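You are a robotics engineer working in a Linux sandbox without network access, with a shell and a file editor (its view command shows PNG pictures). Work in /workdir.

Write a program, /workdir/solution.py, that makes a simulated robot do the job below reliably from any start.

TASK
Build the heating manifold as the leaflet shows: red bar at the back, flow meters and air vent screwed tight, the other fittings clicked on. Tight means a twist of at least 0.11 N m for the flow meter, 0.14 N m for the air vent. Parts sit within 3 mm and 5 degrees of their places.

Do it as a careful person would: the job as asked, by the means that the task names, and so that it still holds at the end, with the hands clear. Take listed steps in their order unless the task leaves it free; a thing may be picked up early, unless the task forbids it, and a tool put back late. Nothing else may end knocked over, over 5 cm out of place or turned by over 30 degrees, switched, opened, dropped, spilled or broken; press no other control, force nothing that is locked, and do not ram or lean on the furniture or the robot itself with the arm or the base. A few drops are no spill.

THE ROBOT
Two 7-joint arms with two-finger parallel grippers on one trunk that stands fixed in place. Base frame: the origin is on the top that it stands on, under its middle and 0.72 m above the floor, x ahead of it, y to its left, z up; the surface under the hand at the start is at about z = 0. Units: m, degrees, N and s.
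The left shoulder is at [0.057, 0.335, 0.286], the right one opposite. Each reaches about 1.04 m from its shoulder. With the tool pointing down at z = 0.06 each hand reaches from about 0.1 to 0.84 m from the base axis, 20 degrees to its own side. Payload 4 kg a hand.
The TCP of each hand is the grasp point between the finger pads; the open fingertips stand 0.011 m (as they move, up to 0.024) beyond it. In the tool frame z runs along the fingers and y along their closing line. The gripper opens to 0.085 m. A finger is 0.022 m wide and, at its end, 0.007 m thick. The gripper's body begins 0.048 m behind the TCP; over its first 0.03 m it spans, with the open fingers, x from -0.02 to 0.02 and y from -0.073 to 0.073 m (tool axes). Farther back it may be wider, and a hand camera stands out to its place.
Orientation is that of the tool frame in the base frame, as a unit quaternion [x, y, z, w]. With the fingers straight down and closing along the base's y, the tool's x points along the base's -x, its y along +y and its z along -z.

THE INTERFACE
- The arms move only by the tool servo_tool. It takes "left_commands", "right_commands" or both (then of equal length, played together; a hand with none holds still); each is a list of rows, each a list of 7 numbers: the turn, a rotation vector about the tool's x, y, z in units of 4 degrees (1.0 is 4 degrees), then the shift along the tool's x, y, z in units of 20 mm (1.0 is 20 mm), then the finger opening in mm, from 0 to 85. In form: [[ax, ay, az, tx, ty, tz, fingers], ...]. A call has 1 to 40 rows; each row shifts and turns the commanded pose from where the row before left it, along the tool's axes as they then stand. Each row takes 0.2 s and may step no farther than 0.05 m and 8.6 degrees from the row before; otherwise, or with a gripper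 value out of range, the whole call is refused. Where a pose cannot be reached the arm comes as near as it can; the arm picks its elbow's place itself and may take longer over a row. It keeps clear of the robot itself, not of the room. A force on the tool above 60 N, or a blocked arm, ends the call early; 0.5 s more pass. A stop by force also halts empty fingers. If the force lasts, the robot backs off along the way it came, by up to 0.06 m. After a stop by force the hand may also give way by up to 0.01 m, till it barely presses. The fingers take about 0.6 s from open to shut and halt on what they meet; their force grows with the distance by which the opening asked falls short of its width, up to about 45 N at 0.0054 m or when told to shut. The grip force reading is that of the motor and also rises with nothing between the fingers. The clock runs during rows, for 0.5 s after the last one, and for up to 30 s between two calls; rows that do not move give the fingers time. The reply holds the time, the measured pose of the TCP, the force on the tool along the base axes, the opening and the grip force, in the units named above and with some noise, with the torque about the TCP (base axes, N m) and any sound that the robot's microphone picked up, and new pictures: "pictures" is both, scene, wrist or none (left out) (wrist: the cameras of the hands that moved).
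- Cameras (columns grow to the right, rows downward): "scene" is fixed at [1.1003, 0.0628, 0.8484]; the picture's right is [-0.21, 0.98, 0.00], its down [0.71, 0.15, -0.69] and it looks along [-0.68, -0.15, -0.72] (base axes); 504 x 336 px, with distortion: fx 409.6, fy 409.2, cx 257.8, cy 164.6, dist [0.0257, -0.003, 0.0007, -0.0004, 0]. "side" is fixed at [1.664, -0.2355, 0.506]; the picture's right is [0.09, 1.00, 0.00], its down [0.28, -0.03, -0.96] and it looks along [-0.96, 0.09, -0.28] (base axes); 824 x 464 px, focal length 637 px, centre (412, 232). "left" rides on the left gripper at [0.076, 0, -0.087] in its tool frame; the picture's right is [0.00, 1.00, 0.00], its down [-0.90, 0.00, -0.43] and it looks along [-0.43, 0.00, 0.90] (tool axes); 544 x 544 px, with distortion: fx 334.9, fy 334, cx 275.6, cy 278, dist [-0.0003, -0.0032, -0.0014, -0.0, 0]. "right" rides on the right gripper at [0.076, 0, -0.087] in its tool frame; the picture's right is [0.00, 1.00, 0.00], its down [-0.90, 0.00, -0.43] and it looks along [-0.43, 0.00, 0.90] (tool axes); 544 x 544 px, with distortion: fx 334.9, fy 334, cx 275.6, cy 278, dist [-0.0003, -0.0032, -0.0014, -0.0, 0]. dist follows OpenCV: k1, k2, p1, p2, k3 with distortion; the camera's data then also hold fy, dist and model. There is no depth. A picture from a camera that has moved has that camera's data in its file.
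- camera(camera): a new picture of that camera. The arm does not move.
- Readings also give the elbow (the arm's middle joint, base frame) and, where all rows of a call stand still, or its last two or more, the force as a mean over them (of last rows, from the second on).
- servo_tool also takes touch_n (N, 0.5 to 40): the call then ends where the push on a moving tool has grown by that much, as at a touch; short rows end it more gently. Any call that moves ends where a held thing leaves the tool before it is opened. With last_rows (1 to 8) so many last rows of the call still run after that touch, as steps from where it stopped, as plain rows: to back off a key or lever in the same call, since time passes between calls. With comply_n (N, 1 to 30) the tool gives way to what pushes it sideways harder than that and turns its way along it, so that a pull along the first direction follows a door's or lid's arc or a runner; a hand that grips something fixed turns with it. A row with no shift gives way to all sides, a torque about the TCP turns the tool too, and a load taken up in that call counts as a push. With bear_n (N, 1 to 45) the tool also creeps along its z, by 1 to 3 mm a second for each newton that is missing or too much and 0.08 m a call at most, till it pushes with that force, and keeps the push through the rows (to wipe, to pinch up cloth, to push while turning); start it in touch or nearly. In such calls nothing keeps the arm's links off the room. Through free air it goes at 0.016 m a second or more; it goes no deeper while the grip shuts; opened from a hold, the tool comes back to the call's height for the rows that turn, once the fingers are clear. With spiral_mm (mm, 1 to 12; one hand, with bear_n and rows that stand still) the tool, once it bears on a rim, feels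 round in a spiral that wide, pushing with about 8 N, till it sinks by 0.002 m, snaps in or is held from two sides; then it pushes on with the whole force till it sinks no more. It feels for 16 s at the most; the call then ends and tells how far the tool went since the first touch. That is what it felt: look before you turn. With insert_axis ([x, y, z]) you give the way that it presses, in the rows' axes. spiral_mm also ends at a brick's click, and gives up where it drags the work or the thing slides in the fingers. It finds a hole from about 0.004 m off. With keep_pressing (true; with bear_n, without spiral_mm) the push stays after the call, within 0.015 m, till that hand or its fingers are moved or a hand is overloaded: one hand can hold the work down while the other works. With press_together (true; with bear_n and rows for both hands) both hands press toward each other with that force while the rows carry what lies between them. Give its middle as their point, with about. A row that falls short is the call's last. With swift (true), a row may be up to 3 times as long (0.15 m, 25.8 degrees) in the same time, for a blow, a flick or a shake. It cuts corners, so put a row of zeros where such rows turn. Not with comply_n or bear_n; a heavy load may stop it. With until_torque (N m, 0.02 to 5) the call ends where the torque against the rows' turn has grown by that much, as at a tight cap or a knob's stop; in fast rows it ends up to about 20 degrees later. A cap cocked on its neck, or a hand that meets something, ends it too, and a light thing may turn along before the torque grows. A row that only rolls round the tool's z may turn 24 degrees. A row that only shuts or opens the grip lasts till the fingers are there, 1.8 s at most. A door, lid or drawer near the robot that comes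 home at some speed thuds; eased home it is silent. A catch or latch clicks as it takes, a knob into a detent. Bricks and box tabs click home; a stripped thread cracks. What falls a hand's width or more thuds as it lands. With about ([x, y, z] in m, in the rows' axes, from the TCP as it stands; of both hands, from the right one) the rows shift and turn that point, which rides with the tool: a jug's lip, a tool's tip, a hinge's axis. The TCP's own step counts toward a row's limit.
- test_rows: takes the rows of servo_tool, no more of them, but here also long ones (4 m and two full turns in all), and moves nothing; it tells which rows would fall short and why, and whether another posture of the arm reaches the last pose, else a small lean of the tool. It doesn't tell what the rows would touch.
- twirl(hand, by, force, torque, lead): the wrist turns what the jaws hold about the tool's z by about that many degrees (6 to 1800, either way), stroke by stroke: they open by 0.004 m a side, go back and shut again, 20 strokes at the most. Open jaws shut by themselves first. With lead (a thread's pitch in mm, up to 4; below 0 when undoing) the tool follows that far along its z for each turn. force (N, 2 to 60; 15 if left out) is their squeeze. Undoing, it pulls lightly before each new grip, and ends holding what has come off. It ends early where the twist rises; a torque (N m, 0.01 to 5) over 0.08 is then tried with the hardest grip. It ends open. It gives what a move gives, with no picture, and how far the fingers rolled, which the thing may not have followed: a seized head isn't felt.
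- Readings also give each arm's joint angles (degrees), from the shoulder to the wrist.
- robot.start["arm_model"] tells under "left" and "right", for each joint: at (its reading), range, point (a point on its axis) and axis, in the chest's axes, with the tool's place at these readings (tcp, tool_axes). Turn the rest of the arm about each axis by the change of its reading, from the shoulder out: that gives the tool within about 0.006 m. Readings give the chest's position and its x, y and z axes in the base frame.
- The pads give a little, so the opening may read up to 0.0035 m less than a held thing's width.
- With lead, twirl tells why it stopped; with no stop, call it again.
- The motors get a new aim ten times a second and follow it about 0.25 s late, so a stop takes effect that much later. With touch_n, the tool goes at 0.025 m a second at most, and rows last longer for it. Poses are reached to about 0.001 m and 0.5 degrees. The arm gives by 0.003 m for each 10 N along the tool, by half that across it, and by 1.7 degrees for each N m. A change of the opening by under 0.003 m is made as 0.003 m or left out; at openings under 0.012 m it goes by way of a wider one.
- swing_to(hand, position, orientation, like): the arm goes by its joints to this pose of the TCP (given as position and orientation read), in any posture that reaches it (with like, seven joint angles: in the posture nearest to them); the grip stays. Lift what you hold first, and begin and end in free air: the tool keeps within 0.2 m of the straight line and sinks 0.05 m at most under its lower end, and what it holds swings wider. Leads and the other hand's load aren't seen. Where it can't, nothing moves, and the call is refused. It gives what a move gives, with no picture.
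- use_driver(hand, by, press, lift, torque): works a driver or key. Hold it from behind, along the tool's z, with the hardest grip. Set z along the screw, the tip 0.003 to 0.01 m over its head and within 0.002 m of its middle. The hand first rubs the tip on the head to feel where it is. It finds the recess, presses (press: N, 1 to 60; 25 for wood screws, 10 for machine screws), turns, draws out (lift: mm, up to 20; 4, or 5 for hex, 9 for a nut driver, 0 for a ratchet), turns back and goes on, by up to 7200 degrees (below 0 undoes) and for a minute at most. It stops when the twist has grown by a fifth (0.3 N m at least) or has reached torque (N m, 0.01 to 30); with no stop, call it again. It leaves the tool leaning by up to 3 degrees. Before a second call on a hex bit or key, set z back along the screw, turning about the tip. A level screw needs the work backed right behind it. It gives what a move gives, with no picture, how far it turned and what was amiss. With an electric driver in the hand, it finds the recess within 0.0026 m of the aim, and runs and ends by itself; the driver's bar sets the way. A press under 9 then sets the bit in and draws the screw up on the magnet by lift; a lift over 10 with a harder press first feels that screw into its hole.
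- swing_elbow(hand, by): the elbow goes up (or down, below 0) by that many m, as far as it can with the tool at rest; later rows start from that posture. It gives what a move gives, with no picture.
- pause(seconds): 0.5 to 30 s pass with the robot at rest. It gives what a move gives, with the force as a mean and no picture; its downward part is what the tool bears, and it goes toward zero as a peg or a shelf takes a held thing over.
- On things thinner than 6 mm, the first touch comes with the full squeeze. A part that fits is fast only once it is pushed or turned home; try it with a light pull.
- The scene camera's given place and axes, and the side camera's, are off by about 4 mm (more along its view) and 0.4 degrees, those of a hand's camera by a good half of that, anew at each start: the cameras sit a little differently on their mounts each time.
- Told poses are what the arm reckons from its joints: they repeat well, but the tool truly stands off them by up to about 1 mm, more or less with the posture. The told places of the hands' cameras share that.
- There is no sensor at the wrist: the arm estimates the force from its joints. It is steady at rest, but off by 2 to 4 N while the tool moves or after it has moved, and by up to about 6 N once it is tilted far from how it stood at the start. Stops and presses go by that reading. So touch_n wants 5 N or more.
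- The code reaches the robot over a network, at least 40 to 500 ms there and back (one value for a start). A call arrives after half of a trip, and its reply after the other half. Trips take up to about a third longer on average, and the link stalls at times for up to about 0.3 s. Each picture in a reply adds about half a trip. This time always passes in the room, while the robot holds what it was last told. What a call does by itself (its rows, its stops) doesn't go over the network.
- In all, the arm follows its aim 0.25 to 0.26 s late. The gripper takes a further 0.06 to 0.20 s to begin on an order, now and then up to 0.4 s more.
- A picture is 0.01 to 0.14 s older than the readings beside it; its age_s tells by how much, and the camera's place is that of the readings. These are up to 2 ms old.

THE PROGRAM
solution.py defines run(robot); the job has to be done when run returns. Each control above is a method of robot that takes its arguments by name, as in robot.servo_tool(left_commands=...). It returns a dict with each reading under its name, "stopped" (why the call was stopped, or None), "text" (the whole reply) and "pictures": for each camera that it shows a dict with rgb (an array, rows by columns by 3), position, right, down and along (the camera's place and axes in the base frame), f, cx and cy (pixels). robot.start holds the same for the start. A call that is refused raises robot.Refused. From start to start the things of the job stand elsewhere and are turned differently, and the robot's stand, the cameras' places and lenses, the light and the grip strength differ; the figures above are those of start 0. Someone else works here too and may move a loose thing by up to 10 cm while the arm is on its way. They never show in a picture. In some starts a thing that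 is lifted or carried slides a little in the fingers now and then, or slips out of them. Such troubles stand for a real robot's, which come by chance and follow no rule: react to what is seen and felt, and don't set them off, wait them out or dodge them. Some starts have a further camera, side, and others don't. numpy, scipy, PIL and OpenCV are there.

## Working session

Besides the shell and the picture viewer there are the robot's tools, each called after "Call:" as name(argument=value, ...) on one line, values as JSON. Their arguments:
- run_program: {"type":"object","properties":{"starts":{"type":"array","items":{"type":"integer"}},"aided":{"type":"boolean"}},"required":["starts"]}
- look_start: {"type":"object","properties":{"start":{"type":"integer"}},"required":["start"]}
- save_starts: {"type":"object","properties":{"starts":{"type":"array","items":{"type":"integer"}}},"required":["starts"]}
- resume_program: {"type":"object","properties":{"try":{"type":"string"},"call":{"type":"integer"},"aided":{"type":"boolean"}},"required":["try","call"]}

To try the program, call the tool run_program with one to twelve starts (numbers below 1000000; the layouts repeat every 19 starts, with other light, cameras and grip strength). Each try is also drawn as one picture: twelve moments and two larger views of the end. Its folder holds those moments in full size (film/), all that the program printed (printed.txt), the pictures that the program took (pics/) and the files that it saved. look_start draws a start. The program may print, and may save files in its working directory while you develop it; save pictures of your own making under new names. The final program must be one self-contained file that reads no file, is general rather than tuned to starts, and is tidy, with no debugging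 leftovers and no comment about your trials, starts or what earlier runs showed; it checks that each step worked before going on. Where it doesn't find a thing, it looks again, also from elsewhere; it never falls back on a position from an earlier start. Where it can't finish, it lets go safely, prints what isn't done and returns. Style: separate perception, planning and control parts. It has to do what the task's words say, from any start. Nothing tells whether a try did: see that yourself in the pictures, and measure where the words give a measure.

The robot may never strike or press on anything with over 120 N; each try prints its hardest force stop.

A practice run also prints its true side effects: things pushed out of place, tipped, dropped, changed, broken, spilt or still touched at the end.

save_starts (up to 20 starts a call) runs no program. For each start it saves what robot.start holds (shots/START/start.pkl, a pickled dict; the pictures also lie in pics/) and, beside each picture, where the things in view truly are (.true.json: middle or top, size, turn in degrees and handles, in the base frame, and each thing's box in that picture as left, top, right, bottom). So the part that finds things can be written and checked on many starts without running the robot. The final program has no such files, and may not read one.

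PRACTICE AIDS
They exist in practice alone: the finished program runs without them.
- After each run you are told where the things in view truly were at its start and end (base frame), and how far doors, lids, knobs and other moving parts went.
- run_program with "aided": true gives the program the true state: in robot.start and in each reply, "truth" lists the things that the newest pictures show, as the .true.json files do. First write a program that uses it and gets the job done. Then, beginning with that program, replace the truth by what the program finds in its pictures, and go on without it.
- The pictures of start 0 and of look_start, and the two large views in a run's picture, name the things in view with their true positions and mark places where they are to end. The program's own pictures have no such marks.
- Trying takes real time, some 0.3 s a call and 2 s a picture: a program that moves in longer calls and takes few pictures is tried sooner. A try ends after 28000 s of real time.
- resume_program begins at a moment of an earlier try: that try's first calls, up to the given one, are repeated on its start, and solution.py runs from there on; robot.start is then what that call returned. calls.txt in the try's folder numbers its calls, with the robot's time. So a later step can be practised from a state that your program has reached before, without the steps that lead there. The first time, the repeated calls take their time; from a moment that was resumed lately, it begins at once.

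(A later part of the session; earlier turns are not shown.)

```bash
cd /workdir && cat src/00_head.py src/10_solids.py src/15_kit.py
```

```text
"""Builds the underfloor heating manifold from its kit with two arms.

Lengths are in mm and angles in degrees. A pose is a 4 x 4 matrix, in the base frame unless
its name says otherwise. The file has five parts: the kit's dimensions, perception, planning,
control, and the job that ties them together.
"""
from copy import copy
from dataclasses import dataclass, replace
from functools import lru_cache
from itertools import chain, islice, product

import cv2
import numpy as np
from scipy.ndimage import maximum_filter, maximum_filter1d
from scipy.optimize import linear_sum_assignment
from scipy.spatial import ConvexHull
from scipy.spatial.transform import Rotation


def shift(x=0.0, y=0.0, z=0.0):
    pose = np.eye(4)
    pose[:3, 3] = x, y, z
    return pose


def turn(x=0.0, y=0.0, z=0.0):
    pose = np.eye(4)
    pose[:3, :3] = cv2.Rodrigues(np.radians([x, y, z]).astype(float))[0]
    return pose


def at_height(pose, z):
    return shift(z=z - pose[2, 3]) @ pose


def pose_of(position, axes):
    pose = shift(*position)
    pose[:3, :3] = Rotation.from_matrix(axes).as_matrix()
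    return pose


def apply(pose, points):
    return np.asarray(points, float) @ pose[:3, :3].T + pose[:3, 3]


def inverse(pose):
    return np.linalg.inv(pose)


def unit(vectors):
    return vectors / (np.linalg.norm(vectors, axis=-1, keepdims=True) + 1e-12)


def wrap(angle):
    return (angle + 180) % 360 - 180


def bearing(vector):
    return np.degrees(np.arctan2(vector[1], vector[0]))


def tilt(pose):
    """How far the z axis of a pose is off the vertical, pointing up."""
    return np.degrees(np.arccos(np.clip(pose[2, 2], -1, 1)))


def distance(a, b):
    return np.linalg.norm(a[:3, 3] - b[:3, 3])


def rotation_between(a, b):
    """The turn that takes pose a to pose b, as a rotation vector in a's axes."""
    return Rotation.from_matrix(a[:3, :3].T @ b[:3, :3]).as_rotvec(degrees=True)


def coincide(a, b, length, angle):
    return distance(a, b) < length and np.linalg.norm(rotation_between(a, b)) < angle


# ======================================================================================
# The kit: every part is a few convex solids, with its origin under the middle of its foot
# ======================================================================================

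# What sets a colour apart from a grey background, as weights on red, green and blue.
TONES = {"red": (1, -1, 0), "blue": (-1, 0, 1), "brass": (0, 1, -1), "white": (0.5, 0.5, 0.5),
         "black": (-0.5, -0.5, -0.5), "silver": (0.25, 0.25, 0.25), "slate": (-0.25, -0.25, -0.25), "grey": (0, 0, 0)}


class Solid:
    """A convex body of one colour, with points along its edges to compare with pictures."""

    def __init__(self, colour, corners, traced=True):
        self.tone = np.array(TONES[colour], float)
        self.corners = np.array(corners, float)
        hull = ConvexHull(self.corners)
        self.planes = np.unique(hull.equations.round(4), axis=0)
        self.centre = self.corners.mean(0)
        self.radius = np.linalg.norm(self.corners - self.centre, axis=1).max()
        self.edges = self._edge_points(hull) if traced else np.zeros((0, 5, 3))

    def moved(self, pose):
        solid = copy(self)
        solid.corners, solid.centre = apply(pose, self.corners), apply(pose, self.centre)
        solid.planes = self.planes @ inverse(pose)
        solid.edges = self.edges.copy()
        solid.edges[:, :4] = self.edges[:, :4] @ pose[:3, :3].T
        solid.edges[:, 0] += pose[:3, 3]
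        return solid

    def _edge_points(self, hull, spacing=2.0):
        """Rows of: point, direction of its edge, the normals of its two faces, tone."""
        rows = []
        for face, corner in product(range(len(hull.simplices)), range(3)):
            other = hull.neighbors[face, corner]
            one, two = hull.equations[[face, other], :3]
            if face < other and one @ two < 0.9999:
                a, b = self.corners[np.delete(hull.simplices[face], corner)]
                count = int(np.clip(np.linalg.norm(b - a) / spacing, 1, 60))
                rows += [(a + (b - a) * (i + 0.5) / count, unit(b - a), one, two, self.tone)
                         for i in range(count)]
        return np.array(rows)


def lathe(colour, *profile, x=0.0, y=0.0, traced=True):
    """A round solid about an upright axis; the profile lists (radius, height)."""
    angles = np.arange(28) * 2 * np.pi / 28
    return Solid(colour, [(x + r * np.cos(a), y + r * np.sin(a), z) for r, z in profile for a in angles], traced)


def disc(colour, radius, z, x=0.0, y=0.0):
    return lathe(colour, (radius, z - 0.05), (radius, z + 0.05), x=x, y=y)


def box(colour, xs, ys, zs, traced=True):
    return Solid(colour, list(product(xs, ys, zs)), traced)


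def around(middle, half):
    return middle - half, middle + half


class Shape:
    def __init__(self, *solids):
        self.solids = solids
        self.edges = np.concatenate([solid.edges for solid in solids])
        self.corners = np.concatenate([solid.corners for solid in solids])
        self.centre = (self.corners.min(0) + self.corners.max(0)) / 2
        self.height = self.corners[:, 2].max()


@dataclass
class Grip:
    middle: tuple              # the middle of where the pads hold a part
    lowest: float              # how low the fingertips go on it
    width: float               # its width between the pads
    along: str = "y"           # the axis of the part along which they close

    @property
    def frame(self):
        """The pose whose y axis is the closing line."""
        return shift(*self.middle) @ {"x": turn(z=90), "y": turn(), "z": turn(x=90)}[self.along]


@dataclass(eq=False)
class Kind:
    name: str
    shape: Shape
    marks: list                # one or two patches to spot it by: (colour, radius, place)
    grip: Grip = None
    period: int = 0            # it looks the same after this turn about z; 0 if it is round
    raised: float = 0.0        # the height of its origin over the board, as it comes in the kit
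    fastening: str = "rest"    # rest, click or screw
    entry: float = 0.0         # how far it sinks from the rim of its seat till it is home
    travel: float = 0.0        # how much of that takes pushing or turning
    torque: float = 0.0        # N m to tighten it with
    fallen_marks: list = None  # what to spot it by once it has fallen over, if not its marks
    spare_grips: list = None   # how to take it only to move it; the first closes along the axis that it tips about

    def __post_init__(self):
        self.fallen_marks = self.fallen_marks or self.marks

    @property
    def hinge(self):
        return self.spare_grips[0].frame[:3, 1]


def plate_shape():
    solids = [box("slate", (-181, 155), (-70, 70), (0, 6.3), traced=False)]
    solids += [box(colour, (-179.5, -123.5), around(y, 10), (6.3, 6.4)) for colour, y in (("red", 42), ("blue", -42))]
    for x, y in product((-111, 111), (-42, 42)):
        solids.append(box("black", around(x, 9.6), around(y, 23.8), (6.3, 29.2)))
        solids += [box("black", around(x, 9.6), around(y + side, 3.4), (29.2, 42.7)) for side in (-20.4, 20.4)]
    return Shape(*solids)


def socket(x, outer, inner):
    return [lathe("brass", (outer, 26), (outer, 46.8), x=x), disc("black", inner, 46.85, x=x)]


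def bar_kind(name, colour, fittings):
    shape = Shape(box("grey", (-165, 160), (-16, 16), (0, 32), traced=False),
                  box("grey", (-226, -165), (-15, 15), (1, 31), traced=False),
                  *[lathe("brass", (10, -14), (10, 0), x=x) for x in CIRCUITS_X],
                  lathe("grey", (8, 30), (8, 43.6), x=SPINDLE_X, traced=False),
                  box("brass", around(SPINDLE_X, 3.35), (-2, 2), (43.6, 53.6)),
                  *[box(colour, around(x, 2.5), (-18.4, 18.4), (-3.5, 35.5)) for x in (-125.2, 125.2)],
                  *socket(THERMOMETER_X, 8.65, 4.7), *fittings)
    return Kind(name, shape, [("brass", 14, (x, 0, 44)) for x in (-75, 75)], Grip((-25, 0, 20), 10, 32),
                period=360, raised=18, entry=14,
                fallen_marks=[(colour, 10, (x, 0, 16)) for x in (-125.2, 125.2)],
                spare_grips=[Grip((-25, 0, 40), 33, 24, "x")])


def handle_kind(colour):
    wing = (18.5, 19.4), (12.6, 19.4), (8.2, 15.8), (8.2, 2), (18.7, 4.7)
    shape = Shape(lathe(colour, (9, 0), (9, 13.1), (6.1, 16.1)),
                  *[Solid(colour, [(side * x, y, z) for x, z in wing for y in (-3.6, 3.6)]) for side in (1, -1)])
    return Kind(f"{colour} valve handle", shape, [(colour, 10, (0, 0, 10))], Grip((0, 0, 8), 3.5, 16),
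                period=180, fastening="click", entry=10, travel=1.5,
                spare_grips=[Grip((0, 0, 12), 2, 37.5, "x"), Grip((0, 0, 8), 2, 16)])


BOARD_TOP = 18.0
BOARD_X, BOARD_Y = (-470, 390), (-245, 90)     # the kit's board, in the frame of the plate
BOARD = box("grey", BOARD_X, BOARD_Y, (0, BOARD_TOP), traced=False)
CRADLE = Shape(*[box("grey", around(x, 9), (-24, 24), (-18, 10)) for x in (-102, 102)])     # in the frame of its bar
RACK_TOP, RACK_RIM = 32.0, 20.0                # how high a rack is, and how far it extends round its holes
CIRCUITS_X, VENT_X, THERMOMETER_X, SPINDLE_X = (-75, -25, 25, 75), 145.2, -150.2, -191.5
THREAD_PITCH = 1.5
BY_THREAD = Grip((0, 0, 0), -30, 15)          # the pads reach past the end of the thread, to stay clear of the body

PLATE = Kind("plate", plate_shape(), [("red", 14, (-151.5, 42, 6)), ("blue", 14, (-151.5, -42, 6))], period=360)
FLOW_BAR = bar_kind("flow bar", "red", [s for x in (*CIRCUITS_X, VENT_X) for s in socket(x, 12.25, 8.2)])
RETURN_BAR = bar_kind("return bar", "blue",
                      [lathe("brass", (11.45, 26), (11.45, 43.4), (10.2, 46.2), x=x) for x in CIRCUITS_X]
                      + [lathe("brass", (11, 32), (11, 44), x=VENT_X, traced=False)])
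CLAMP = Kind("bar clamp",
             Shape(Solid("black", [(side * x, y, z) for x, z in ((8.4, 18.2), (8.4, 25.1), (7.2, 26.3))
                                   for side, y in product((1, -1), (-23.7, 23.7))]),
                   *[box("black", (-8.4, 8.4), around(y, 3.4), (0, 18.2)) for y in (-20.3, 20.3)],
                   *[disc("white", 3.3, 26.35, y=y) for y in (-19, 19)]),
             [("white", 3.3, (0, y, 26.3)) for y in (-19, 19)], Grip((0, 0, 14), 5, 48),
             period=180, fastening="click", entry=15, travel=1.5, fallen_marks=[("black", 22, (0, 0, 18))],
             spare_grips=[Grip((0, 0, 14), 2, 48), Grip((0, 0, 22), 10, 17, "x"), Grip((0, 0, 22), 0, 8, "z")])
METER = Kind("flow meter",
             Shape(lathe("brass", (7.5, 0), (7.5, 12.5), traced=False),
                   lathe("red", (13.6, 12.5), (13.6, 26), (11.3, 27.8)),
                   lathe("white", (7.6, 27.8), (7.6, 62), (5.9, 64.2))),
             [("red", 14, (0, 0, 20))], Grip((0, 0, 48), 35, 15),
             raised=2, fastening="screw", entry=11.7, travel=4.6, torque=0.2,
             spare_grips=[Grip((0, 0, 46), 30, 15), Grip((0, 0, 21), 4, 27.5), Grip((0, 0, 32), 0, 64, "z"), BY_THREAD])
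VENT = Kind("air vent",
            Shape(lathe("brass", (7.5, 0), (7.5, 14), traced=False), lathe("brass", (14, 14), (14, 47.5)),
                  lathe("brass", (15.4, 47.5), (15.4, 51.8), (6, 54)), lathe("black", (4.4, 54), (4.4, 62))),
            [("brass", 16, (0, 0, 36))], Grip((0, 0, 38), 27, 30),
            raised=2, fastening="screw", entry=11.7, travel=4.6, torque=0.25,
            spare_grips=[Grip((0, 0, 34), 10, 29), Grip((0, 0, 46), 20, 30), Grip((0, 0, 31), 0, 62, "z"), BY_THREAD])
ACTUATOR = Kind("valve actuator",
                Shape(lathe("grey", (17, 0), (17, 7.8), traced=False),
                      lathe("white", (20.1, 7.8), (20.1, 44), (18.1, 48.1)), lathe("blue", (10, 48.1), (10, 51))),
                [("blue", 10, (0, 0, 51))], Grip((0, 0, 32), 19, 40), fastening="click", entry=12, travel=1.5,
                fallen_marks=[("white", 20, (0, 0, 26))],
                spare_grips=[*[Grip((0, 0, z), 2, 40) for z in (28, 38, 16)], Grip((0, 0, 25.5), 0, 51, "z")])
THERMOMETER = Kind("dial thermometer",
                   Shape(lathe("grey", (4, 0), (4, 12), traced=False),
                         lathe("grey", (19.5, 12), (19.5, 23.5), traced=False),
                         disc("silver", 19.6, 23.6), disc("white", 18.05, 25.9)),
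                   [("white", 19, (0, 0, 26))], Grip((0, 0, 19), 14, 40),
                   raised=2, fastening="click", entry=11.5, travel=11.5, spare_grips=[Grip((0, 0, 18), 4, 40)])
RED_HANDLE, BLUE_HANDLE = handle_kind("red"), handle_kind("blue")


@dataclass(eq=False)
class Seat:
    kind: Kind
    host: Kind
    place: tuple               # where the part's origin ends, in the frame of its host

    def __str__(self):
        return f"{self.kind.name} at ({self.place[0]:.0f}, {self.place[1]:.0f}) mm on the {self.host.name}"


# The leaflet's steps, in its order.
SEATS = [Seat(FLOW_BAR, PLATE, (0, 42, 28)), Seat(RETURN_BAR, PLATE, (0, -42, 28)),
         *[Seat(CLAMP, PLATE, (x, y, 45)) for x in (111, -111) for y in (42, -42)],
         *[Seat(METER, FLOW_BAR, (x, 0, 35.2)) for x in CIRCUITS_X],
         Seat(VENT, FLOW_BAR, (VENT_X, 0, 35.2)),
         *[Seat(ACTUATOR, RETURN_BAR, (x, 0, 34)) for x in CIRCUITS_X],
         *[Seat(THERMOMETER, bar, (THERMOMETER_X, 0, 35.4)) for bar in (FLOW_BAR, RETURN_BAR)],
         Seat(RED_HANDLE, FLOW_BAR, (SPINDLE_X, 0, 44)), Seat(BLUE_HANDLE, RETURN_BAR, (SPINDLE_X, 0, 44))]
KINDS = list(dict.fromkeys(seat.kind for seat in SEATS))


def fingertip_reach(gap):
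    """How far the fingertips stand beyond the TCP at this opening."""
    return np.sqrt(57.15 ** 2 - (gap / 2 - 5.4) ** 2) - 32.85


@lru_cache(maxsize=None)
def hand_shape(gap):
    """The gripper with its camera and the wrist, in the tool frame."""
    half, tip = gap / 2, fingertip_reach(gap)
    finger = (half, tip), (half + 7.5, tip), (half + 14, tip - 28), (half + 14, tip - 40), (half, tip - 40)
    inner_link = (half + 1, tip - 39), (half + 14, tip - 39), (half + 14, tip - 50), (20, -78), (6, -78)
    outer_link = (half + 10, tip - 38), (half + 31, tip - 45), (half + 32, tip - 55), (69, -78), (20, -78)
    solids = [box("black", (-37, 37), (-40, 40), (-78, -64)), box("black", (-40, 40), (-68, 68), (-130, -78)),
              box("black", (55, 100), (-24, 24), (-125, -70)), box("white", (-46, 46), (-46, 46), (-330, -130))]
    for side in (1, -1):
        solids += [Solid("black", [(x, side * y, z) for x in (-across, across) for y, z in profile])
                   for profile, across in ((finger, 11.5), (inner_link, 20), (outer_link, 14))]
    return Shape(*solids)
```

```bash
cd /workdir && cat src/20_perception.py src/25_detect.py
```

```text
# ======================================================================================
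# Perception: fit the outlines of the solids to the edges in the pictures
# ======================================================================================

def camera_pose(picture):
    axes = np.array([picture["right"], picture["down"], picture["along"]]).T
    return pose_of(1000 * np.array(picture["position"]), axes)


class View:
    """A picture freed of lens distortion, with the place of its camera."""

    def __init__(self, picture, told, mount=np.eye(4), blockers=()):
        self.focal = np.array([picture["f"], picture.get("fy", picture["f"])])
        self.centre = np.array([picture["cx"], picture["cy"]])
        matrix = np.vstack([np.c_[np.diag(self.focal), self.centre], [0, 0, 1]])
        lens = np.array(picture.get("dist", np.zeros(5)), float)
        self._take(cv2.undistort(np.asarray(picture["rgb"], np.float32), matrix, lens))
        self.told, self.pose = told, told @ mount
        self.blockers = list(blockers)

    def _take(self, rgb):
        self.rgb, self.size = rgb, np.array(rgb.shape[1::-1])
        self.log = cv2.GaussianBlur(np.log(np.maximum(rgb, 0) + 20), (0, 0), 1.2)
        self.slope = np.concatenate(np.gradient(self.log, axis=(1, 0)), axis=2)

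    def with_blue_darkened(self):
        view, blue = copy(self), self.log @ np.float32([[-0.5], [-0.5], [1]])
        view._take(np.maximum((self.rgb + 20) * np.exp(-3.5 * (blue - np.median(blue))) - 20, 0))
        return view

    def project(self, points):
        """The pixels of these points, and which of them lie within the picture."""
        local = apply(inverse(self.pose), points)
        pixels = local[..., :2] / np.maximum(local[..., 2:], 1.0) * self.focal + self.centre
        return pixels, (local[..., 2] > 20) & ((pixels > 5) & (pixels < self.size - 6)).all(-1)

    @staticmethod
    def sample(image, pixels):
        return cv2.remap(image, pixels.astype(np.float32), None, cv2.INTER_LINEAR, borderMode=cv2.BORDER_REPLICATE)


def cast(eye, points, bodies):
    """For the rays from the eye through the points: how far before its point each first meets
    one of the bodies (pairs of shape and pose), and the tone that it meets there."""
    lengths = np.linalg.norm(points - eye, axis=1)
    first, tones = np.full(len(points), np.inf), np.zeros((len(points), 3))
    for shape, pose in bodies:
        start = apply(inverse(pose), eye)
        rays = (points - eye) / lengths[:, None] @ pose[:3, :3]
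        for solid in shape.solids:
            to_centre = solid.centre - start
            near = np.flatnonzero(to_centre @ to_centre - (rays @ to_centre) ** 2 < solid.radius ** 2)
            if not len(near):
                continue
            rate = rays[near] @ solid.planes[:, :3].T + 1e-12
            crossing = -(solid.planes[:, :3] @ start + solid.planes[:, 3]) / rate
            enter = np.where(rate < 0, crossing, -np.inf).max(1)
            leave = np.where(rate > 0, crossing, np.inf).min(1)
            hit = (0 < enter) & (enter < leave) & (enter < first[near])
            first[near[hit]], tones[near[hit]] = enter[hit], solid.tone
    return lengths - first, tones


def outline(shape, pose, view, others=()):
    """The visible colour boundaries of a shape: their points, their outward normals in the
    picture, and the change of colour from outside to inside."""
    eye = view.pose[:3, 3]
    points, along, one, two, tones = shape.edges.transpose(1, 0, 2)
    sight = apply(inverse(pose), eye) - points
    keep = ((one * sight).sum(1) * (two * sight).sum(1) < 0) & view.project(apply(pose, points))[1]
    outward = unit(np.cross(along[keep], sight[keep]))
    outward *= np.sign((outward * (one + two)[keep]).sum(1))[:, None]
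    points, outward = apply(pose, points[keep]), outward @ pose[:3, :3].T
    hidden_by, behind = cast(eye, points + 0.4 * outward, [(shape, pose), *others, *view.blockers])
    contrast = tones[keep] - behind
    seen = (hidden_by < 1.5) & contrast.any(1)
    return points[seen], unit(outward[seen] @ view.pose[:3, :2]), unit(contrast[seen])


@dataclass
class Fit:
    pose: np.ndarray
    support: float = 0.0        # the share of the visible outline that lies on clear edges in the pictures
    evidence: float = 0.0       # the number of its points that do
    mount: np.ndarray = None    # the correction of the camera's place, where that was fitted too


def merit(fit):
    """Tells between rival accounts of one thing, of which some explain only a part of it."""
    return fit.support * fit.evidence


def sweep(shape, pose, views, offsets, others=()):
    """Tries the shape at all these offsets and gives the best."""
    scores, count = np.zeros(len(offsets)), 0
    for view in views:
        points, normals, contrast = outline(shape, pose, view, others)
        if len(points) < 12:
            continue
        some = np.linspace(0, len(points) - 1, min(len(points), 120)).astype(int)
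        pixels, inside = view.project(points[some] + offsets[:, None])
        column, row = np.moveaxis(np.where(inside[..., None], pixels + 0.5, 0).astype(int), -1, 0)
        wanted = -(normals[some, :, None] * contrast[some, None, :]).reshape(-1, 6)
        strength = np.einsum("onk,nk->on", view.slope[row, column], wanted)
        scores += (np.tanh(strength / 0.12) * inside).mean(1) * len(points)
        count += len(points)
    return Fit(shift(*offsets[scores.argmax()]) @ pose, scores.max() / count, scores.max()) if count else Fit(pose)


def grid(reach, step, first=(1, 0, 0), second=(0, 1, 0)):
    steps = np.arange(-reach, reach + 1e-6, step)
    return np.array(list(product(steps, steps))) @ np.array([first, second], float)


def measure_edges(view, points, normals, contrast, reach):
    """How many pixels along its normal the strongest fitting edge lies from each point of an
    outline (NaN where there is none), and how clear that edge is, from 0 to 1."""
    steps = np.arange(-reach - 1, reach + 1.01, 0.25)
    colours = view.sample(view.rgb, view.project(points)[0][:, None] + steps[:, None] * normals[:, None])
    profile = np.einsum("nsk,nk->ns", colours, contrast) / (colours.mean((1, 2))[:, None] + 20)
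    fall = cv2.GaussianBlur(-4 * np.gradient(profile, axis=1), (13, 1), 2.5)
    best = fall[:, 4:-4].argmax(1) + 4
    before, peak, after = (fall[np.arange(len(best)), best + k] for k in (-1, 0, 1))
    offsets = steps[best] + 0.125 * (before - after) / np.minimum(before - 2 * peak + after, -1e-9)
    return np.where((peak > 0.05) & (peak >= before) & (peak >= after), offsets, np.nan), np.tanh(peak / 0.12)


def align(shape, pose, views, spread, others=(), axes=None, mount_spread=None, reaches=(4, 3, 2, 2)):
    """Moves the shape till its outlines lie on the edges in the views. The spread tells how far
    it is likely to be off, along and about the given axes (the base's if left out)."""
    frame = shift(*apply(pose, shape.centre))
    if axes is not None:
        frame[:3, :3] = axes[:3, :3]
    prior = np.r_[spread, mount_spread or np.zeros(6)] + 1e-6
    state, start = np.zeros(12), inverse(frame) @ pose
    mount = np.eye(4)
    for reach in reaches:
        slopes, edges = [], []
        for view in views:
            points, normals, contrast = outline(shape, pose, view, others)
            if not len(points):
                continue
            eye, camera_axes = view.pose[:3, 3], view.pose[:3, :3]
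            local = (points - eye) @ camera_axes
            across = normals * view.focal / local[:, 2:]
            pull = np.c_[across, -(across * local[:, :2]).sum(1) / local[:, 2]] @ camera_axes.T
            slopes.append(np.c_[pull @ frame[:3, :3],
                                np.radians(np.cross(points - frame[:3, 3], pull)) @ frame[:3, :3],
                                -pull @ camera_axes, -np.radians(np.cross(points - eye, pull)) @ camera_axes])
            edges.append(measure_edges(view, points, normals, contrast, reach))
        if not slopes:
            return Fit(pose)
        slopes, (offsets, clearness) = np.concatenate(slopes), np.concatenate(edges, axis=1)
        found = np.isfinite(offsets)
        step = np.zeros(12)
        for tolerance in np.geomspace(reach, 0.6, 5):
            weighted = slopes[found].T / (1 + ((offsets - slopes @ step)[found] / tolerance) ** 2)
            step = np.linalg.solve(weighted @ slopes[found] + np.diag(prior ** -2),
                                   weighted @ offsets[found] - state / prior ** 2)
        pixels_per_mm = np.linalg.norm(slopes[:, :3], axis=1)
        close = np.abs(offsets - slopes @ step) < np.maximum(1.2, 0.6 * pixels_per_mm)
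        evidence = clearness[close].sum()
        state += step
        pose = frame @ shift(*state[:3]) @ turn(*state[3:6]) @ start
        if mount_spread:
            mount = shift(*state[6:9]) @ turn(*state[9:])
            for view in views:
                view.pose = view.told @ mount
    return Fit(pose, evidence / (len(offsets) + 15), evidence, mount)


LIKELY = 0.27   # the support from which a part is believed to be where it is expected
SURE = 0.4      # the same for a part that stands anywhere
CLEAR = 0.5     # the same for a part that may lie in any way


@dataclass
class Area:
    """A level rectangle, given in a frame."""
    frame: np.ndarray
    xs: tuple
    ys: tuple

    def points(self, step, height):
        x, y = np.meshgrid(np.arange(*self.xs, step), np.arange(*self.ys, step))
        return apply(at_height(self.frame, height), np.stack([x, y, np.zeros_like(x)], -1))


def spots(view, area, colour, radius, height, count, known=()):
    """The places in the area that look most like a patch of this colour at this height. Those in or
    behind known bodies are left out, and those in front of one of a like colour count for less."""
    step = max(1.0, radius / 5)
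    points = area.points(step, height)
    pixels, inside = view.project(points)
    tone = view.sample(view.log @ np.float32(TONES[colour]), pixels)
    inner, outer = (cv2.GaussianBlur(tone, (0, 0), share * radius / step) for share in (0.5, 1.3))
    strength = (inner - outer) * inside
    peaks = (strength == maximum_filter(strength, 5)) & (strength > 0.03)
    hidden_by, behind = cast(view.pose[:3, 3], points[peaks], known)
    strength = strength[peaks] * np.where(behind @ TONES[colour] > 0, 0.5, 1.0)
    return points[peaks][hidden_by < 0][np.argsort(-strength[hidden_by < 0])][:count]


def guesses(marks, view, area, level, count, known=()):
    """Poses of a part standing on this level that would put its marks on patches of colour in view."""
    found = [spots(view, area, colour, radius, level + place[2], count, known) for colour, radius, place in marks]
    places = np.array([place for _, _, place in marks], float)
    if len(places) == 1:
        return [shift(*spot) @ turn(z=bearing(area.frame[:, 0])) @ shift(*-places[0]) for spot in found[0]]
    span = places[1] - places[0]
    return [shift(*(a + b) / 2) @ turn(z=bearing(b - a) - bearing(span)) @ shift(*-places.mean(0))
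            for a, b in product(*found) if abs(np.linalg.norm(b - a) / np.linalg.norm(span) - 1) < 0.12]


def overlap(shape, a, b):
    return distance(a @ shift(z=shape.centre[2]), b @ shift(z=shape.centre[2])) < 14


def is_new(shape, pose, others):
    return not any(other is shape and overlap(shape, pose, place) for other, place in others)


def distinct(shape, fits, least):
    """The fits with at least this support, the best first, without near repeats."""
    kept = []
    for fit in sorted(fits, key=lambda fit: -fit.support):
        if fit.support >= least and not any(overlap(shape, fit.pose, other.pose) for other in kept):
            kept.append(fit)
    return kept


def level_spread(may_turn):
    return [5, 5, 0.3, 0, 0, 8 if may_turn else 0]


def best_placed(views, shape, pose):
    """The three views that look most squarely at a shape."""
    middle = apply(pose, shape.centre)
    return sorted(views, key=lambda view: -unit(middle - view.pose[:3, 3]) @ view.pose[:3, 2])[:3]


def detect(kind, views, area, level, others=()):
    """Fits of all parts of a kind that stand on this level in the area, the surest first."""
    shape, spread, fits = kind.shape, level_spread(kind.period), []
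    yaws = range(0, kind.period, 15) if kind.period and len(kind.marks) == 1 else [0]
    for view in views:
        swept = [sweep(shape, pose @ turn(z=yaw), [view], grid(7.5, 1.5), others)
                 for pose, yaw in product(guesses(kind.marks, view, area, level, 28), yaws)]
        fits += [align(shape, fit.pose, [view], spread, others, reaches=(5, 4, 3))
                 for fit in distinct(shape, swept, 0.25)]
    fits = [align(shape, fit.pose, best_placed(views, shape, fit.pose), spread, others, reaches=(3, 2, 2))
            for fit in distinct(shape, fits, 0.25)]
    return [replace(fit, pose=at_height(fit.pose, level)) for fit in distinct(shape, fits, SURE)]


def against_shadow(kind, views):
    """Views in which a fallen part stands out from its own shadow: black plastic is as dark as that, but bluer."""
    return [view.with_blue_darkened() for view in views] if kind.fallen_marks[0][0] == "black" else views


def resting_on(level, shape, pose):
    return shift(z=level - apply(pose, shape.corners)[:, 2].min()) @ pose


def attitudes(kind, pose, views, others=(), level=None):
    """Tips and turns a part about its marks in every way, keeping it on a level if one is given.
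    Gives the fits that explain most, the best first."""
    shape, pivot = kind.shape, shift(*np.mean([place for _, _, place in kind.fallen_marks], 0))
    middle, poses = shift(*(pose @ pivot)[:3, 3]) @ turn(z=bearing(pose[:, 0])), []
    for tip in range(-165 if kind.period == 360 else 0, 181, 15):
        turns = 2 if len(kind.fallen_marks) == 2 else 24 if kind.period else 1 + int(23 * np.sin(np.radians(tip)))
        poses += [middle @ turn(z=360 * k / turns) @ turn(*tip * kind.hinge) @ inverse(pivot) for k in range(turns)]
    if level is None:
        swept = [sweep(shape, pose, views, grid(7.5, 1.5)) for pose in poses]
    else:
        swept = [sweep(shape, resting_on(level, shape, pose), views, grid(15, 1.5)) for pose in poses]
    swept = sorted((fit for fit in swept if is_new(shape, fit.pose, others)), key=lambda fit: -fit.evidence)
    fits = [align(shape, fit.pose, views, [5, 5, 5, 10, 10, 10], others, reaches=(5, 4, 3, 2, 2))
            for fit in swept[:3 * len(views)]]
    return sorted(fits, key=merit, reverse=True)


def settled(kind, pose, views, others):
    """The pose without a tilt that is too slight to tell. A round part that does lean gets a level y axis."""
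    shape = kind.shape
    upright = shift(*apply(pose, shape.centre)) @ turn(z=bearing(pose[:, 0])) @ shift(*-shape.centre)
    if np.linalg.norm(apply(pose, shape.corners) - apply(upright, shape.corners), axis=1).max() < 5:
        return align(shape, upright, views, [3, 3, 3, 0, 0, 3 * bool(kind.period)], others).pose
    return pose if kind.period else pose @ turn(z=bearing(pose[2]))


def guesses_on_board(kind, views, area, others):
    """Rough poses of parts that lie on the board."""
    found = []
    for view in views:
        for pose in guesses(kind.fallen_marks, view, area, BOARD_TOP, 2, [*others, *view.blockers]):
            if not any(overlap(kind.shape, pose, other) for other in found):
                found.append(pose)
    return found


def guesses_aloft(kind, views, area, others):
    """Rough poses of parts that lie at any height: one view gives the attitude, the others the distance."""
    shape, rough = kind.shape, []
    for view, level in product(views, (BOARD_TOP, BOARD_TOP + 55)):
        for pose in guesses(kind.fallen_marks, view, area, level, 6, [*others, *view.blockers]):
            pose = attitudes(kind, pose, [view])[0].pose
            depths = np.outer(np.arange(-45, 45, 1.5), unit(apply(pose, shape.centre) - view.pose[:3, 3]))
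            rough.append(sweep(shape, pose, best_placed(views, shape, pose), depths))
    rough = [fit for fit in distinct(shape, rough, 0.1) if is_new(shape, fit.pose, others)]
    return [fit.pose for fit in sorted(rough, key=merit)[-6:]]


def detect_fallen(kind, views, area, others):
    """Fits of parts of a kind that lie in any way in the area, on the board or on top of other things."""
    fits = []
    for guess, level in ((guesses_on_board, BOARD_TOP), (guesses_aloft, None)):
        for pose in guess(kind, views, area, others):
            near = against_shadow(kind, best_placed(views, kind.shape, pose))
            fits += [replace(fit, pose=settled(kind, fit.pose, near, others))
                     for fit in attitudes(kind, pose, near, others, level) if fit.support >= CLEAR]
    return fits


def detect_astray(kind, views, area, others):
    """Rival fits of parts of a kind, standing or fallen. In doubt, a part is taken to stand."""
    standing = [replace(fit, evidence=1.3 * fit.evidence)
                for fit in detect(kind, views, area, BOARD_TOP + kind.raised, others)]
    return [fit for fit in standing + detect_fallen(kind, views, area, others) if fit.evidence > 100]


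def bare_spots(views, area, others):
    """Places in the area round which the views show nothing but the plain board."""
    points = area.points(4, BOARD_TOP)
    clutter = np.full(points.shape[:2], np.inf)
    for view in views:
        pixels, inside = view.project(points)
        hidden = cast(view.pose[:3, 3], points.reshape(-1, 3), [*others, *view.blockers])[0] > 0
        edges = view.sample(np.linalg.norm(view.slope, axis=2), pixels)
        edges[~inside | hidden.reshape(inside.shape)] = np.inf
        clutter = np.minimum(clutter, maximum_filter(edges, 17, mode="constant", cval=np.inf))
    found = []
    for point in points[clutter < 0.06][np.argsort(clutter[clutter < 0.06])]:
        if all(np.linalg.norm(point - other) > 60 for other in found):
            found.append(point)
    return found


def locate(shape, pose, views, others, reach, may_turn):
    """The pose of a thing that is expected near this one, or None if it is not there."""
    start = sweep(shape, pose, views[:1], grid(reach, 1.0), others)
    fit = align(shape, start.pose, views, level_spread(may_turn), others)
    return at_height(fit.pose, pose[2, 3]) if fit.support >= LIKELY else None


def locate_gripped(kind, pose, view):
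    """The pose of a part that the closing fingers have pushed a little."""
    fit = align(kind.shape, pose, [view], [1.5, 1.5, 0, 0, 0, 0.3 * bool(kind.period)], reaches=(6, 4, 3, 3))
    return fit.pose if fit.support >= LIKELY else pose


def locate_held(shape, pose, grip, view, tool):
    """The pose of a part that was last seen in the fingers at this pose. One picture tells little
    of depth, so the plainest account wins: it has not moved, it has slid plumb, it has swung."""
    axes = turn(z=bearing(tool[:, 1]) - 90)
    fit = align(shape, pose, [view], [0, 0.3, 0, 0, 0, 0], axes=axes, reaches=(3, 3))
    start = sweep(shape, fit.pose, [view], np.outer(np.arange(-14, 20, 0.5), (0, 0, 1)))
    slid = align(shape, start.pose, [view], [0, 0.3, 2, 0, 0, 0], axes=axes, reaches=(4, 3, 3))
    if slid.support > fit.support + 0.1:
        fit = slid
    if fit.support < SURE:
        hinge = pose_of(apply(pose, grip.middle), axes[:3, :3])
        swings = np.arange(-90, 91, 6) if grip.along != "y" else np.arange(-18, 19, 6)
        swept = [sweep(shape, hinge @ turn(y=swing) @ inverse(hinge) @ pose, [view],
                       grid(12, 1.0, axes[:3, 0], (0, 0, 1))) for swing in swings]
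        start = max(swept, key=merit)
        swung = align(shape, start.pose, [view], [4, 0.5, 4, 0, 6, 0], axes=axes)
        if swung.support > fit.support + 0.25:
            fit = swung
    return fit.pose if fit.support >= LIKELY else pose


def calibrate(shape, pose, views):
    """How a hand's camera really sits on its mount, from views of one thing at several turns
    and heights of the hand. Gives that correction, or None, and the pose of the thing."""
    spread, mount_spread = [10, 10, 0.05, 0, 0, 2], [3, 3, 3, 0.4, 0.4, 0.4]
    seen = [sweep(shape, pose, [view], grid(24, 1.5)).pose[:3, 3] for view in views]
    start = shift(*np.mean(seen, 0) - pose[:3, 3]) @ pose
    fit = align(shape, start, views, spread, mount_spread=mount_spread, reaches=(14, 10, 7, 5, 3, 2, 2))
    return (fit.mount, at_height(fit.pose, pose[2, 3])) if fit.support >= SURE else (None, pose)
```

```bash
cd /workdir && cat src/30_planning.py
```

```text
# ======================================================================================
# Planning: which arm takes which part, with what grasp, and along which way
# ======================================================================================

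DOWN = turn(y=180)          # the tool pointing straight down, closing along y
HIGH = 385.0                # a height of the TCP that clears the leaflet
ROLL_LIMIT = 160.0          # how far the last joint may be planned to turn
LEAN_LIMIT = 65.0           # how far the tool may be planned to lean
FINGER_ROOM = 16.0          # how much wider than a part the fingers open
TIGHT_ROOM = 7.0            # the same where other things stand close by


class Mishap(Exception):
    """A step did not work as planned."""


@dataclass(eq=False)
class Part:
    kind: Kind
    pose: np.ndarray
    seat: Seat = None       # set once it is fitted

    @property
    def body(self):
        return self.kind.shape, self.pose

    @property
    def stands(self):
        return tilt(self.pose) < 10

    @property
    def shows_its_turn(self):
        return bool(self.kind.period) or not self.stands


class Bench:
    """What is known of the parts: where they are, and which are fitted."""

    def __init__(self, plate_pose):
        self.plate = Part(PLATE, plate_pose)
        self.parts = [self.plate]
        self.frame = shift(*plate_pose[:2, 3]) @ turn(z=bearing(plate_pose[:, 0]))
        self.board = Area(self.frame, BOARD_X, BOARD_Y)
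        self.holders = []             # the bodies of the racks and cradles
        self.lost_at = plate_pose     # where the last part to go missing was last seen
        self.doubted = []             # the bodies of finds that have come to nothing

    def bodies(self, without=()):
        return [part.body for part in self.parts if part not in without]

    def terrain(self, without, floor, margin, clearing=None):
        return Terrain(self.frame, self.bodies(without) + self.holders, floor, margin, clearing)

    def host(self, seat):
        return next(part for part in self.parts if part.kind is seat.host)

    def target(self, seat):
        return self.host(seat).pose @ shift(*seat.place)

    def loose(self, *kinds):
        return [part for part in self.parts if part.kind in kinds and not part.seat]

    def open_seats(self):
        return [seat for seat in SEATS if all(part.seat is not seat for part in self.parts)]

    def missing(self):
        """The kinds of which more parts are needed than are known."""
        needed = [seat.kind for seat in self.open_seats()]
        return [kind for kind in KINDS if needed.count(kind) > len(self.loose(kind))]

    def neighbours(self, parts):
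        """The other loose parts close to these, the nearest first."""
        def gap(other):
            return min((distance(other.pose, part.pose) for part in parts), default=np.inf)
        return sorted((other for other in self.loose(*KINDS) if 0 < gap(other) < 120), key=gap)

    def manifold(self):
        return [part for part in self.parts if part.seat or part is self.plate]

    def with_fittings(self, host):
        return [host] + [part for part in self.parts
                         if part.seat and part.seat.host is host.kind and part.kind.fastening != "rest"]

    def berths(self, bar):
        """The poses of a bar in the saddles and cradles that the other bar leaves free."""
        other = [part for part in self.parts if part.kind.fastening == "rest" and part not in (bar, self.plate)]
        poses = [self.target(seat) for seat in SEATS if seat.kind.fastening == "rest"]
        poses += [pose for shape, pose in self.holders if shape is CRADLE]
        return [pose for pose in poses if all(distance(pose, part.pose) > 50 for part in other)]

    def could_rest(self, shape, pose):
        """Whether a part at this pose would be neither in the board, nor inside other parts, nor in the air."""
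        points = np.r_[shape.corners, shape.edges[:, 0]]
        board, parts = (Terrain(self.frame, bodies, floor=0, margin=0, clearing=pose) for bodies in ([], self.bodies()))
        return (board.room(pose, points) > -5 and parts.room(pose, [shape.corners.mean(0)]) > 0
                and self.terrain([], floor=0, margin=4, clearing=pose).room(pose, points) < 12)

    def credible(self, kind, fits, least):
        """The finds with at least this support, the best first. Those that came to nothing before count for less."""
        fits = [fit if is_new(kind.shape, fit.pose, self.doubted) else replace(fit, support=0.65 * fit.support)
                for fit in fits]
        return sorted((fit for fit in fits if fit.support >= least), key=merit, reverse=True)

    def note(self, kind, fits):
        """Takes the first of these finds that make sense for the missing parts of a kind."""
        for fit in fits:
            if (kind in self.missing() and is_new(kind.shape, fit.pose, self.bodies())
                    and self.could_rest(kind.shape, fit.pose)):
                self.parts.append(Part(kind, fit.pose))

    def note_holders(self):
        """Takes the racks and cradles to be where their parts now stand."""
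        self.holders = [(CRADLE, bar.pose) for bar in self.loose(FLOW_BAR, RETURN_BAR)]
        for parts in filter(None, (self.loose(METER, VENT), self.loose(THERMOMETER))):
            holes = apply(inverse(self.frame), [part.pose[:3, 3] for part in parts])
            xs, ys, _ = zip(holes.min(0) - RACK_RIM, holes.max(0) + RACK_RIM)
            self.holders.append((Shape(box("grey", xs, ys, (BOARD_TOP, RACK_TOP))), self.frame))

    def forget(self, part):
        self.parts.remove(part)
        self.lost_at = part.pose

    def check_loose(self, views):
        """Forgets the loose parts that these views ought to show and do not."""
        for part in self.loose(*KINDS):
            near = best_placed(views, *part.body)
            in_view = sum(len(outline(*part.body, view, self.bodies([part]))[0]) for view in near) > 100
            if in_view and not self.look_again([part], near, reach=4, may_turn=part.shows_its_turn):
                self.forget(part)

    def look_again(self, parts, views, reach, may_turn=False):
        """Locates parts that move as one; tells whether they were seen."""
        into = inverse(parts[0].pose)
        views = views if parts[0].stands else against_shadow(parts[0].kind, views)
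        shape = Shape(*[solid.moved(into @ part.pose) for part in parts for solid in part.kind.shape.solids])
        pose = locate(shape, parts[0].pose, views, self.bodies(without=parts), reach, may_turn)
        for part in parts if pose is not None else ():
            part.pose = pose @ into @ part.pose
        return pose is not None

    def look_at_host(self, host, views):
        """Locates the manifold as a whole and then, as a bar has some play on the plate, the host itself."""
        if not (self.look_again(self.manifold(), views, reach=5, may_turn=len(views) > 1)
                or self.look_again(self.manifold(), views, reach=20, may_turn=True)):
            raise Mishap("the manifold is not where it was")
        self.look_again(self.with_fittings(host), views, reach=1)


class Reach:
    """What one arm can reach, from the lengths of its links."""

    def __init__(self, start, side):
        model = start["arm_model"][side]
        points = np.array([*model["point"], model["tcp"]]) @ np.array(start["chest axes"]) + start["chest position"]
        self.shoulder, elbow, wrist, tcp = 1000 * points[[1, 3, 5, 7]]
        self.longest = np.linalg.norm(elbow - self.shoulder) + np.linalg.norm(wrist - elbow)
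        self.hand_length = np.linalg.norm(tcp - wrist)
        self.roll_sign = np.sign(np.dot(model["axis"][6], model["tool_axes"][2]))

    def to_wrist(self, tool):
        return tool[:3, 3] - self.hand_length * tool[:3, 2] - self.shoulder

    def margin(self, tool):
        """How far the wrist stays from being stretched out, folded in, or up against the other shoulder."""
        wrist = self.to_wrist(tool)
        from_other = np.hypot(wrist[0], wrist[1] + 2 * self.shoulder[1])
        return min(self.longest - np.linalg.norm(wrist), np.linalg.norm(wrist[:2]) - 270, 2 * (from_other - 165))

    def strain(self, tool):
        return max(0.0, 70 - self.margin(tool)) ** 2 / 100

    def nearest(self, tool):
        """This pose, moved level toward or away from the shoulder till it is in easy reach."""
        outward = unit(self.to_wrist(tool) * (1, 1, 0))
        moves = (shift(*outward * step) @ tool for step in sorted(range(-500, 500, 10), key=abs))
        return next((pose for pose in moves if self.margin(pose) > 25), tool)

    def twist(self, tool):
        """An angle that the last joint follows while the tool points more or less down."""
        return bearing(self.to_wrist(tool)) - bearing(tool[:, 1])


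class Terrain:
    """A map of heights over the board, with everything widened by a margin. The room beyond the board
    counts as taken up to the leaflet's top, but for a clearing round a part that has come to lie there."""
    CELL, CORNER, SIZE = 2.0, np.array([-700.0, -460.0]), (330, 660)

    def __init__(self, frame, bodies, floor, margin, clearing=None):
        self.into = inverse(frame)
        self.heights = np.full(self.SIZE, HIGH - 60, np.float32)
        free = np.array([(BOARD_X[0] - 170, BOARD_Y[0] - 170), (BOARD_X[1] + 170, BOARD_Y[1] + 75)])
        cv2.rectangle(self.heights, *self.cells(free).tolist(), floor, -1)
        if clearing is not None:
            cv2.circle(self.heights, self.cells(apply(self.into @ clearing, [(0, 0, 25)]))[0].tolist(), 45, floor, -1)
        solids = [apply(self.into @ pose, solid.corners) for shape, pose in bodies for solid in shape.solids]
        for corners in sorted([BOARD.corners, *solids], key=lambda corners: corners[:, 2].max()):
            cv2.fillConvexPoly(self.heights, cv2.convexHull(self.cells(corners)), max(floor, corners[:, 2].max()))
        width = 2 * int(margin / self.CELL) + 1
        self.heights = cv2.dilate(self.heights, cv2.getStructuringElement(cv2.MORPH_ELLIPSE, (width, width)))

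    def cells(self, points):
        return np.round((points[:, :2] - self.CORNER) / self.CELL).astype(np.int32)

    def room(self, tool, points):
        """How far these points of the tool frame stay above everything."""
        points = apply(self.into @ tool, points)
        column, row = np.clip(self.cells(points), 0, np.array(self.SIZE[::-1]) - 1).T
        return (points[:, 2] - self.heights[row, column]).min()

    def admits(self, tool, width, spare=FINGER_ROOM):
        """Whether the hand fits there, opened to this width and some to spare, with room to spare for its body too."""
        points = hand_points(width + spare)
        return self.room(tool, points) > 1 and self.room(tool, points[points[:, 2] < -60]) > spare - 4


def hand_points(opening):
    return hand_shape(round(opening)).edges[::2, 0]


def straight_way(start, goal, spin):
    """Poses along the line from start to goal, turning by the spin about the vertical."""
    lean = rotation_between(start, turn(z=-spin) @ goal)
    count = int(max(np.linalg.norm((goal - start)[:2, 3]) / 20, abs(spin) / 7, np.linalg.norm(lean) / 4)) + 1
    poses = []
    for share in np.linspace(0, 1, count + 1):
        pose = turn(z=share * spin) @ start @ turn(*share * lean)
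        pose[:3, 3] = (start + share * (goal - start))[:3, 3]
        poses.append(pose)
    return poses


def route(start, goal, spin, points, terrain):
    """Poses that lead up from the start and over to a place above the goal, with the given
    points of the hand and its load clear of the terrain."""
    poses = straight_way(start, goal, spin)
    needed = np.array([pose[2, 3] + max(0.0, 12 - terrain.room(pose, points)) for pose in poses])
    heights = np.minimum(np.maximum.accumulate(needed), np.maximum.accumulate(needed[::-1])[::-1])
    heights = maximum_filter1d(heights, 3)
    rise = [at_height(start, z) for z in np.arange(heights[0], start[2, 3] + 3, -15)[::-1]]
    return rise + [at_height(pose, z) for pose, z in zip(poses, heights)]


def grasp_of(grip, yaw=0, lean=0, deepest=np.inf):
    """The pose of the tool in the frame of a part, with the fingertips at most so far beyond the grip's middle."""
    slant = np.radians(min(abs(lean), 60))
    depth = min(deepest, (grip.middle[2] - grip.lowest - 10 * np.sin(slant)) / np.cos(slant))
    return grip.frame @ turn(z=yaw) @ DOWN @ turn(y=lean) @ shift(z=depth - fingertip_reach(grip.width))


def grasps(part, final):
    """The ways to hold a part, to fit it or only to move it: the grip, how much wider the fingers
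    open, the tool in the part's frame, and what it costs to come so narrowly and hold it so shallowly."""
    grips = [part.kind.grip] if final else part.kind.spare_grips
    yaws = range(0, 360, 180 if part.shows_its_turn else 45)
    leans = (0, 6, -6, 12, -12, 20, -20, 28, -28, 36, -36) if part.stands else range(-180, 180, 5)
    depths = {np.inf: 0} if final else {11: 0, 8: 15, 5: 30, 2: 45, -1: 70}
    for (rank, grip), yaw, lean, depth in product(enumerate(grips), yaws, leans, depths):
        for spare, cost in ((FINGER_ROOM, 0), (TIGHT_ROOM, 40)):
            yield grip, spare, grasp_of(grip, yaw, lean, depth), cost + depths[depth] + 15 * rank


def resting_poses(kind, spots, tips):
    """Ways to set a part down on these spots, tipped by one of these angles."""
    poses = [turn(z=yaw) @ turn(*tip * kind.hinge) for yaw, tip in product(range(0, 360, 30), tips)]
    return [resting_on(BOARD_TOP, kind.shape, shift(*spot) @ pose) for spot, pose in product(spots, poses)]


@dataclass
class Plan:
    arm: "Arm"
    part: Part
    grip: Grip
    opening: float          # of the fingers as they come down over the part
    grasp: np.ndarray       # the tool in the part's frame, as last seen
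    host: Part
    place: np.ndarray       # the part in its host's frame, as it is to end
    final: bool             # whether it is to be fitted there, and not only left there
    cost: float
    tries: int = 0          # how often the part has been brought to its place in this grasp

    def __post_init__(self):
        self.origin, self.planned_grasp = self.part.pose, self.grasp

    @property
    def target(self):
        return self.host.pose @ self.place

    @property
    def aim(self):
        """The pose of the tool with the part in its place."""
        return self.target @ self.grasp

    @property
    def held_pose(self):
        return self.arm.pose @ inverse(self.grasp)

    @property
    def height(self):
        """How far the part is above its place: reckoned at the pads, as it may have swung between them."""
        return (apply(self.held_pose, self.grip.middle) - apply(self.target, self.grip.middle))[2]


def rank_parts(parts, targets, arms):
    """The parts in the order in which they suit the first target, with the others still to fill."""
    def strain(part, target):
        return min(sum(arm.reach.strain(shift(*pose[:3, 3]) @ shift(z=90) @ DOWN) for pose in (part.pose, target))
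                   for arm in arms) + distance(part.pose, target) / 200
    if len(parts) < 2:
        return parts
    costs = np.array([[strain(part, target) for part in parts] for target in targets[:len(parts)]])
    best = linear_sum_assignment(costs)[1][0]
    return [parts[i] for i in sorted(range(len(parts)), key=lambda i: (i != best, costs[0, i]))]


def effort(arm, tool):
    """How awkward this pose is for the arm; infinite where it cannot get there."""
    lean = 180 - tilt(tool)
    if lean > LEAN_LIMIT:
        return np.inf
    above, roll = shift(z=70) @ tool, abs(arm.roll_at(tool))
    if roll > ROLL_LIMIT or arm.reach.margin(above) < 8:
        return np.inf
    return arm.reach.strain(above) + 2 * lean + max(0.0, lean - 40) ** 2 / 8 + roll / 20


def easiest_to_raise(bench, arms, part, poses):
    """Those of these poses of a fallen part from which a leaning hand can best take it, to tip it further."""
    terrain = bench.terrain([part], floor=0, margin=10)
    grip = part.kind.spare_grips[0]

    def awkwardness(pose):
        tools = [pose @ grasp_of(grip, yaw, way * (tilt(pose) - 45), 2) for yaw, way in product((0, 180), (1, -1))]
        tools = [tool for tool in tools if terrain.admits(shift(z=15) @ tool, grip.width)]
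        return min((effort(arm, tool) for arm, tool in product(arms, tools)), default=np.inf)
    return sorted(poses, key=awkwardness)[:len(poses) // 4]


def plans(bench, arms, part, host, places, final):
    """The ways to bring a part to one of these places on its host, the easiest first."""
    under_part = apply(part.pose, part.kind.shape.corners)[:, 2].min()
    at_start = bench.terrain([part], floor=under_part, margin=2, clearing=part.pose)
    at_end = bench.terrain([part], floor=0, margin=2)
    options = []
    for (grip, spare, grasp, cost), arm in product(grasps(part, final), arms):
        start = effort(arm, part.pose @ grasp) + cost + 12 * arm.parked
        for place in places if start < np.inf and at_start.admits(part.pose @ grasp, grip.width, spare) else ():
            askew = 40 * abs((place @ grasp)[0, 1]) + 30 * (place[0, 0] < 0.99)
            total = start + askew + effort(arm, host.pose @ place @ grasp)
            if total < np.inf:
                options.append(Plan(arm, part, grip, grip.width + spare, grasp, host, place, final, total))
    options.sort(key=lambda plan: plan.cost)
    return (plan for plan in options if at_end.admits(plan.aim, plan.grip.width))
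```

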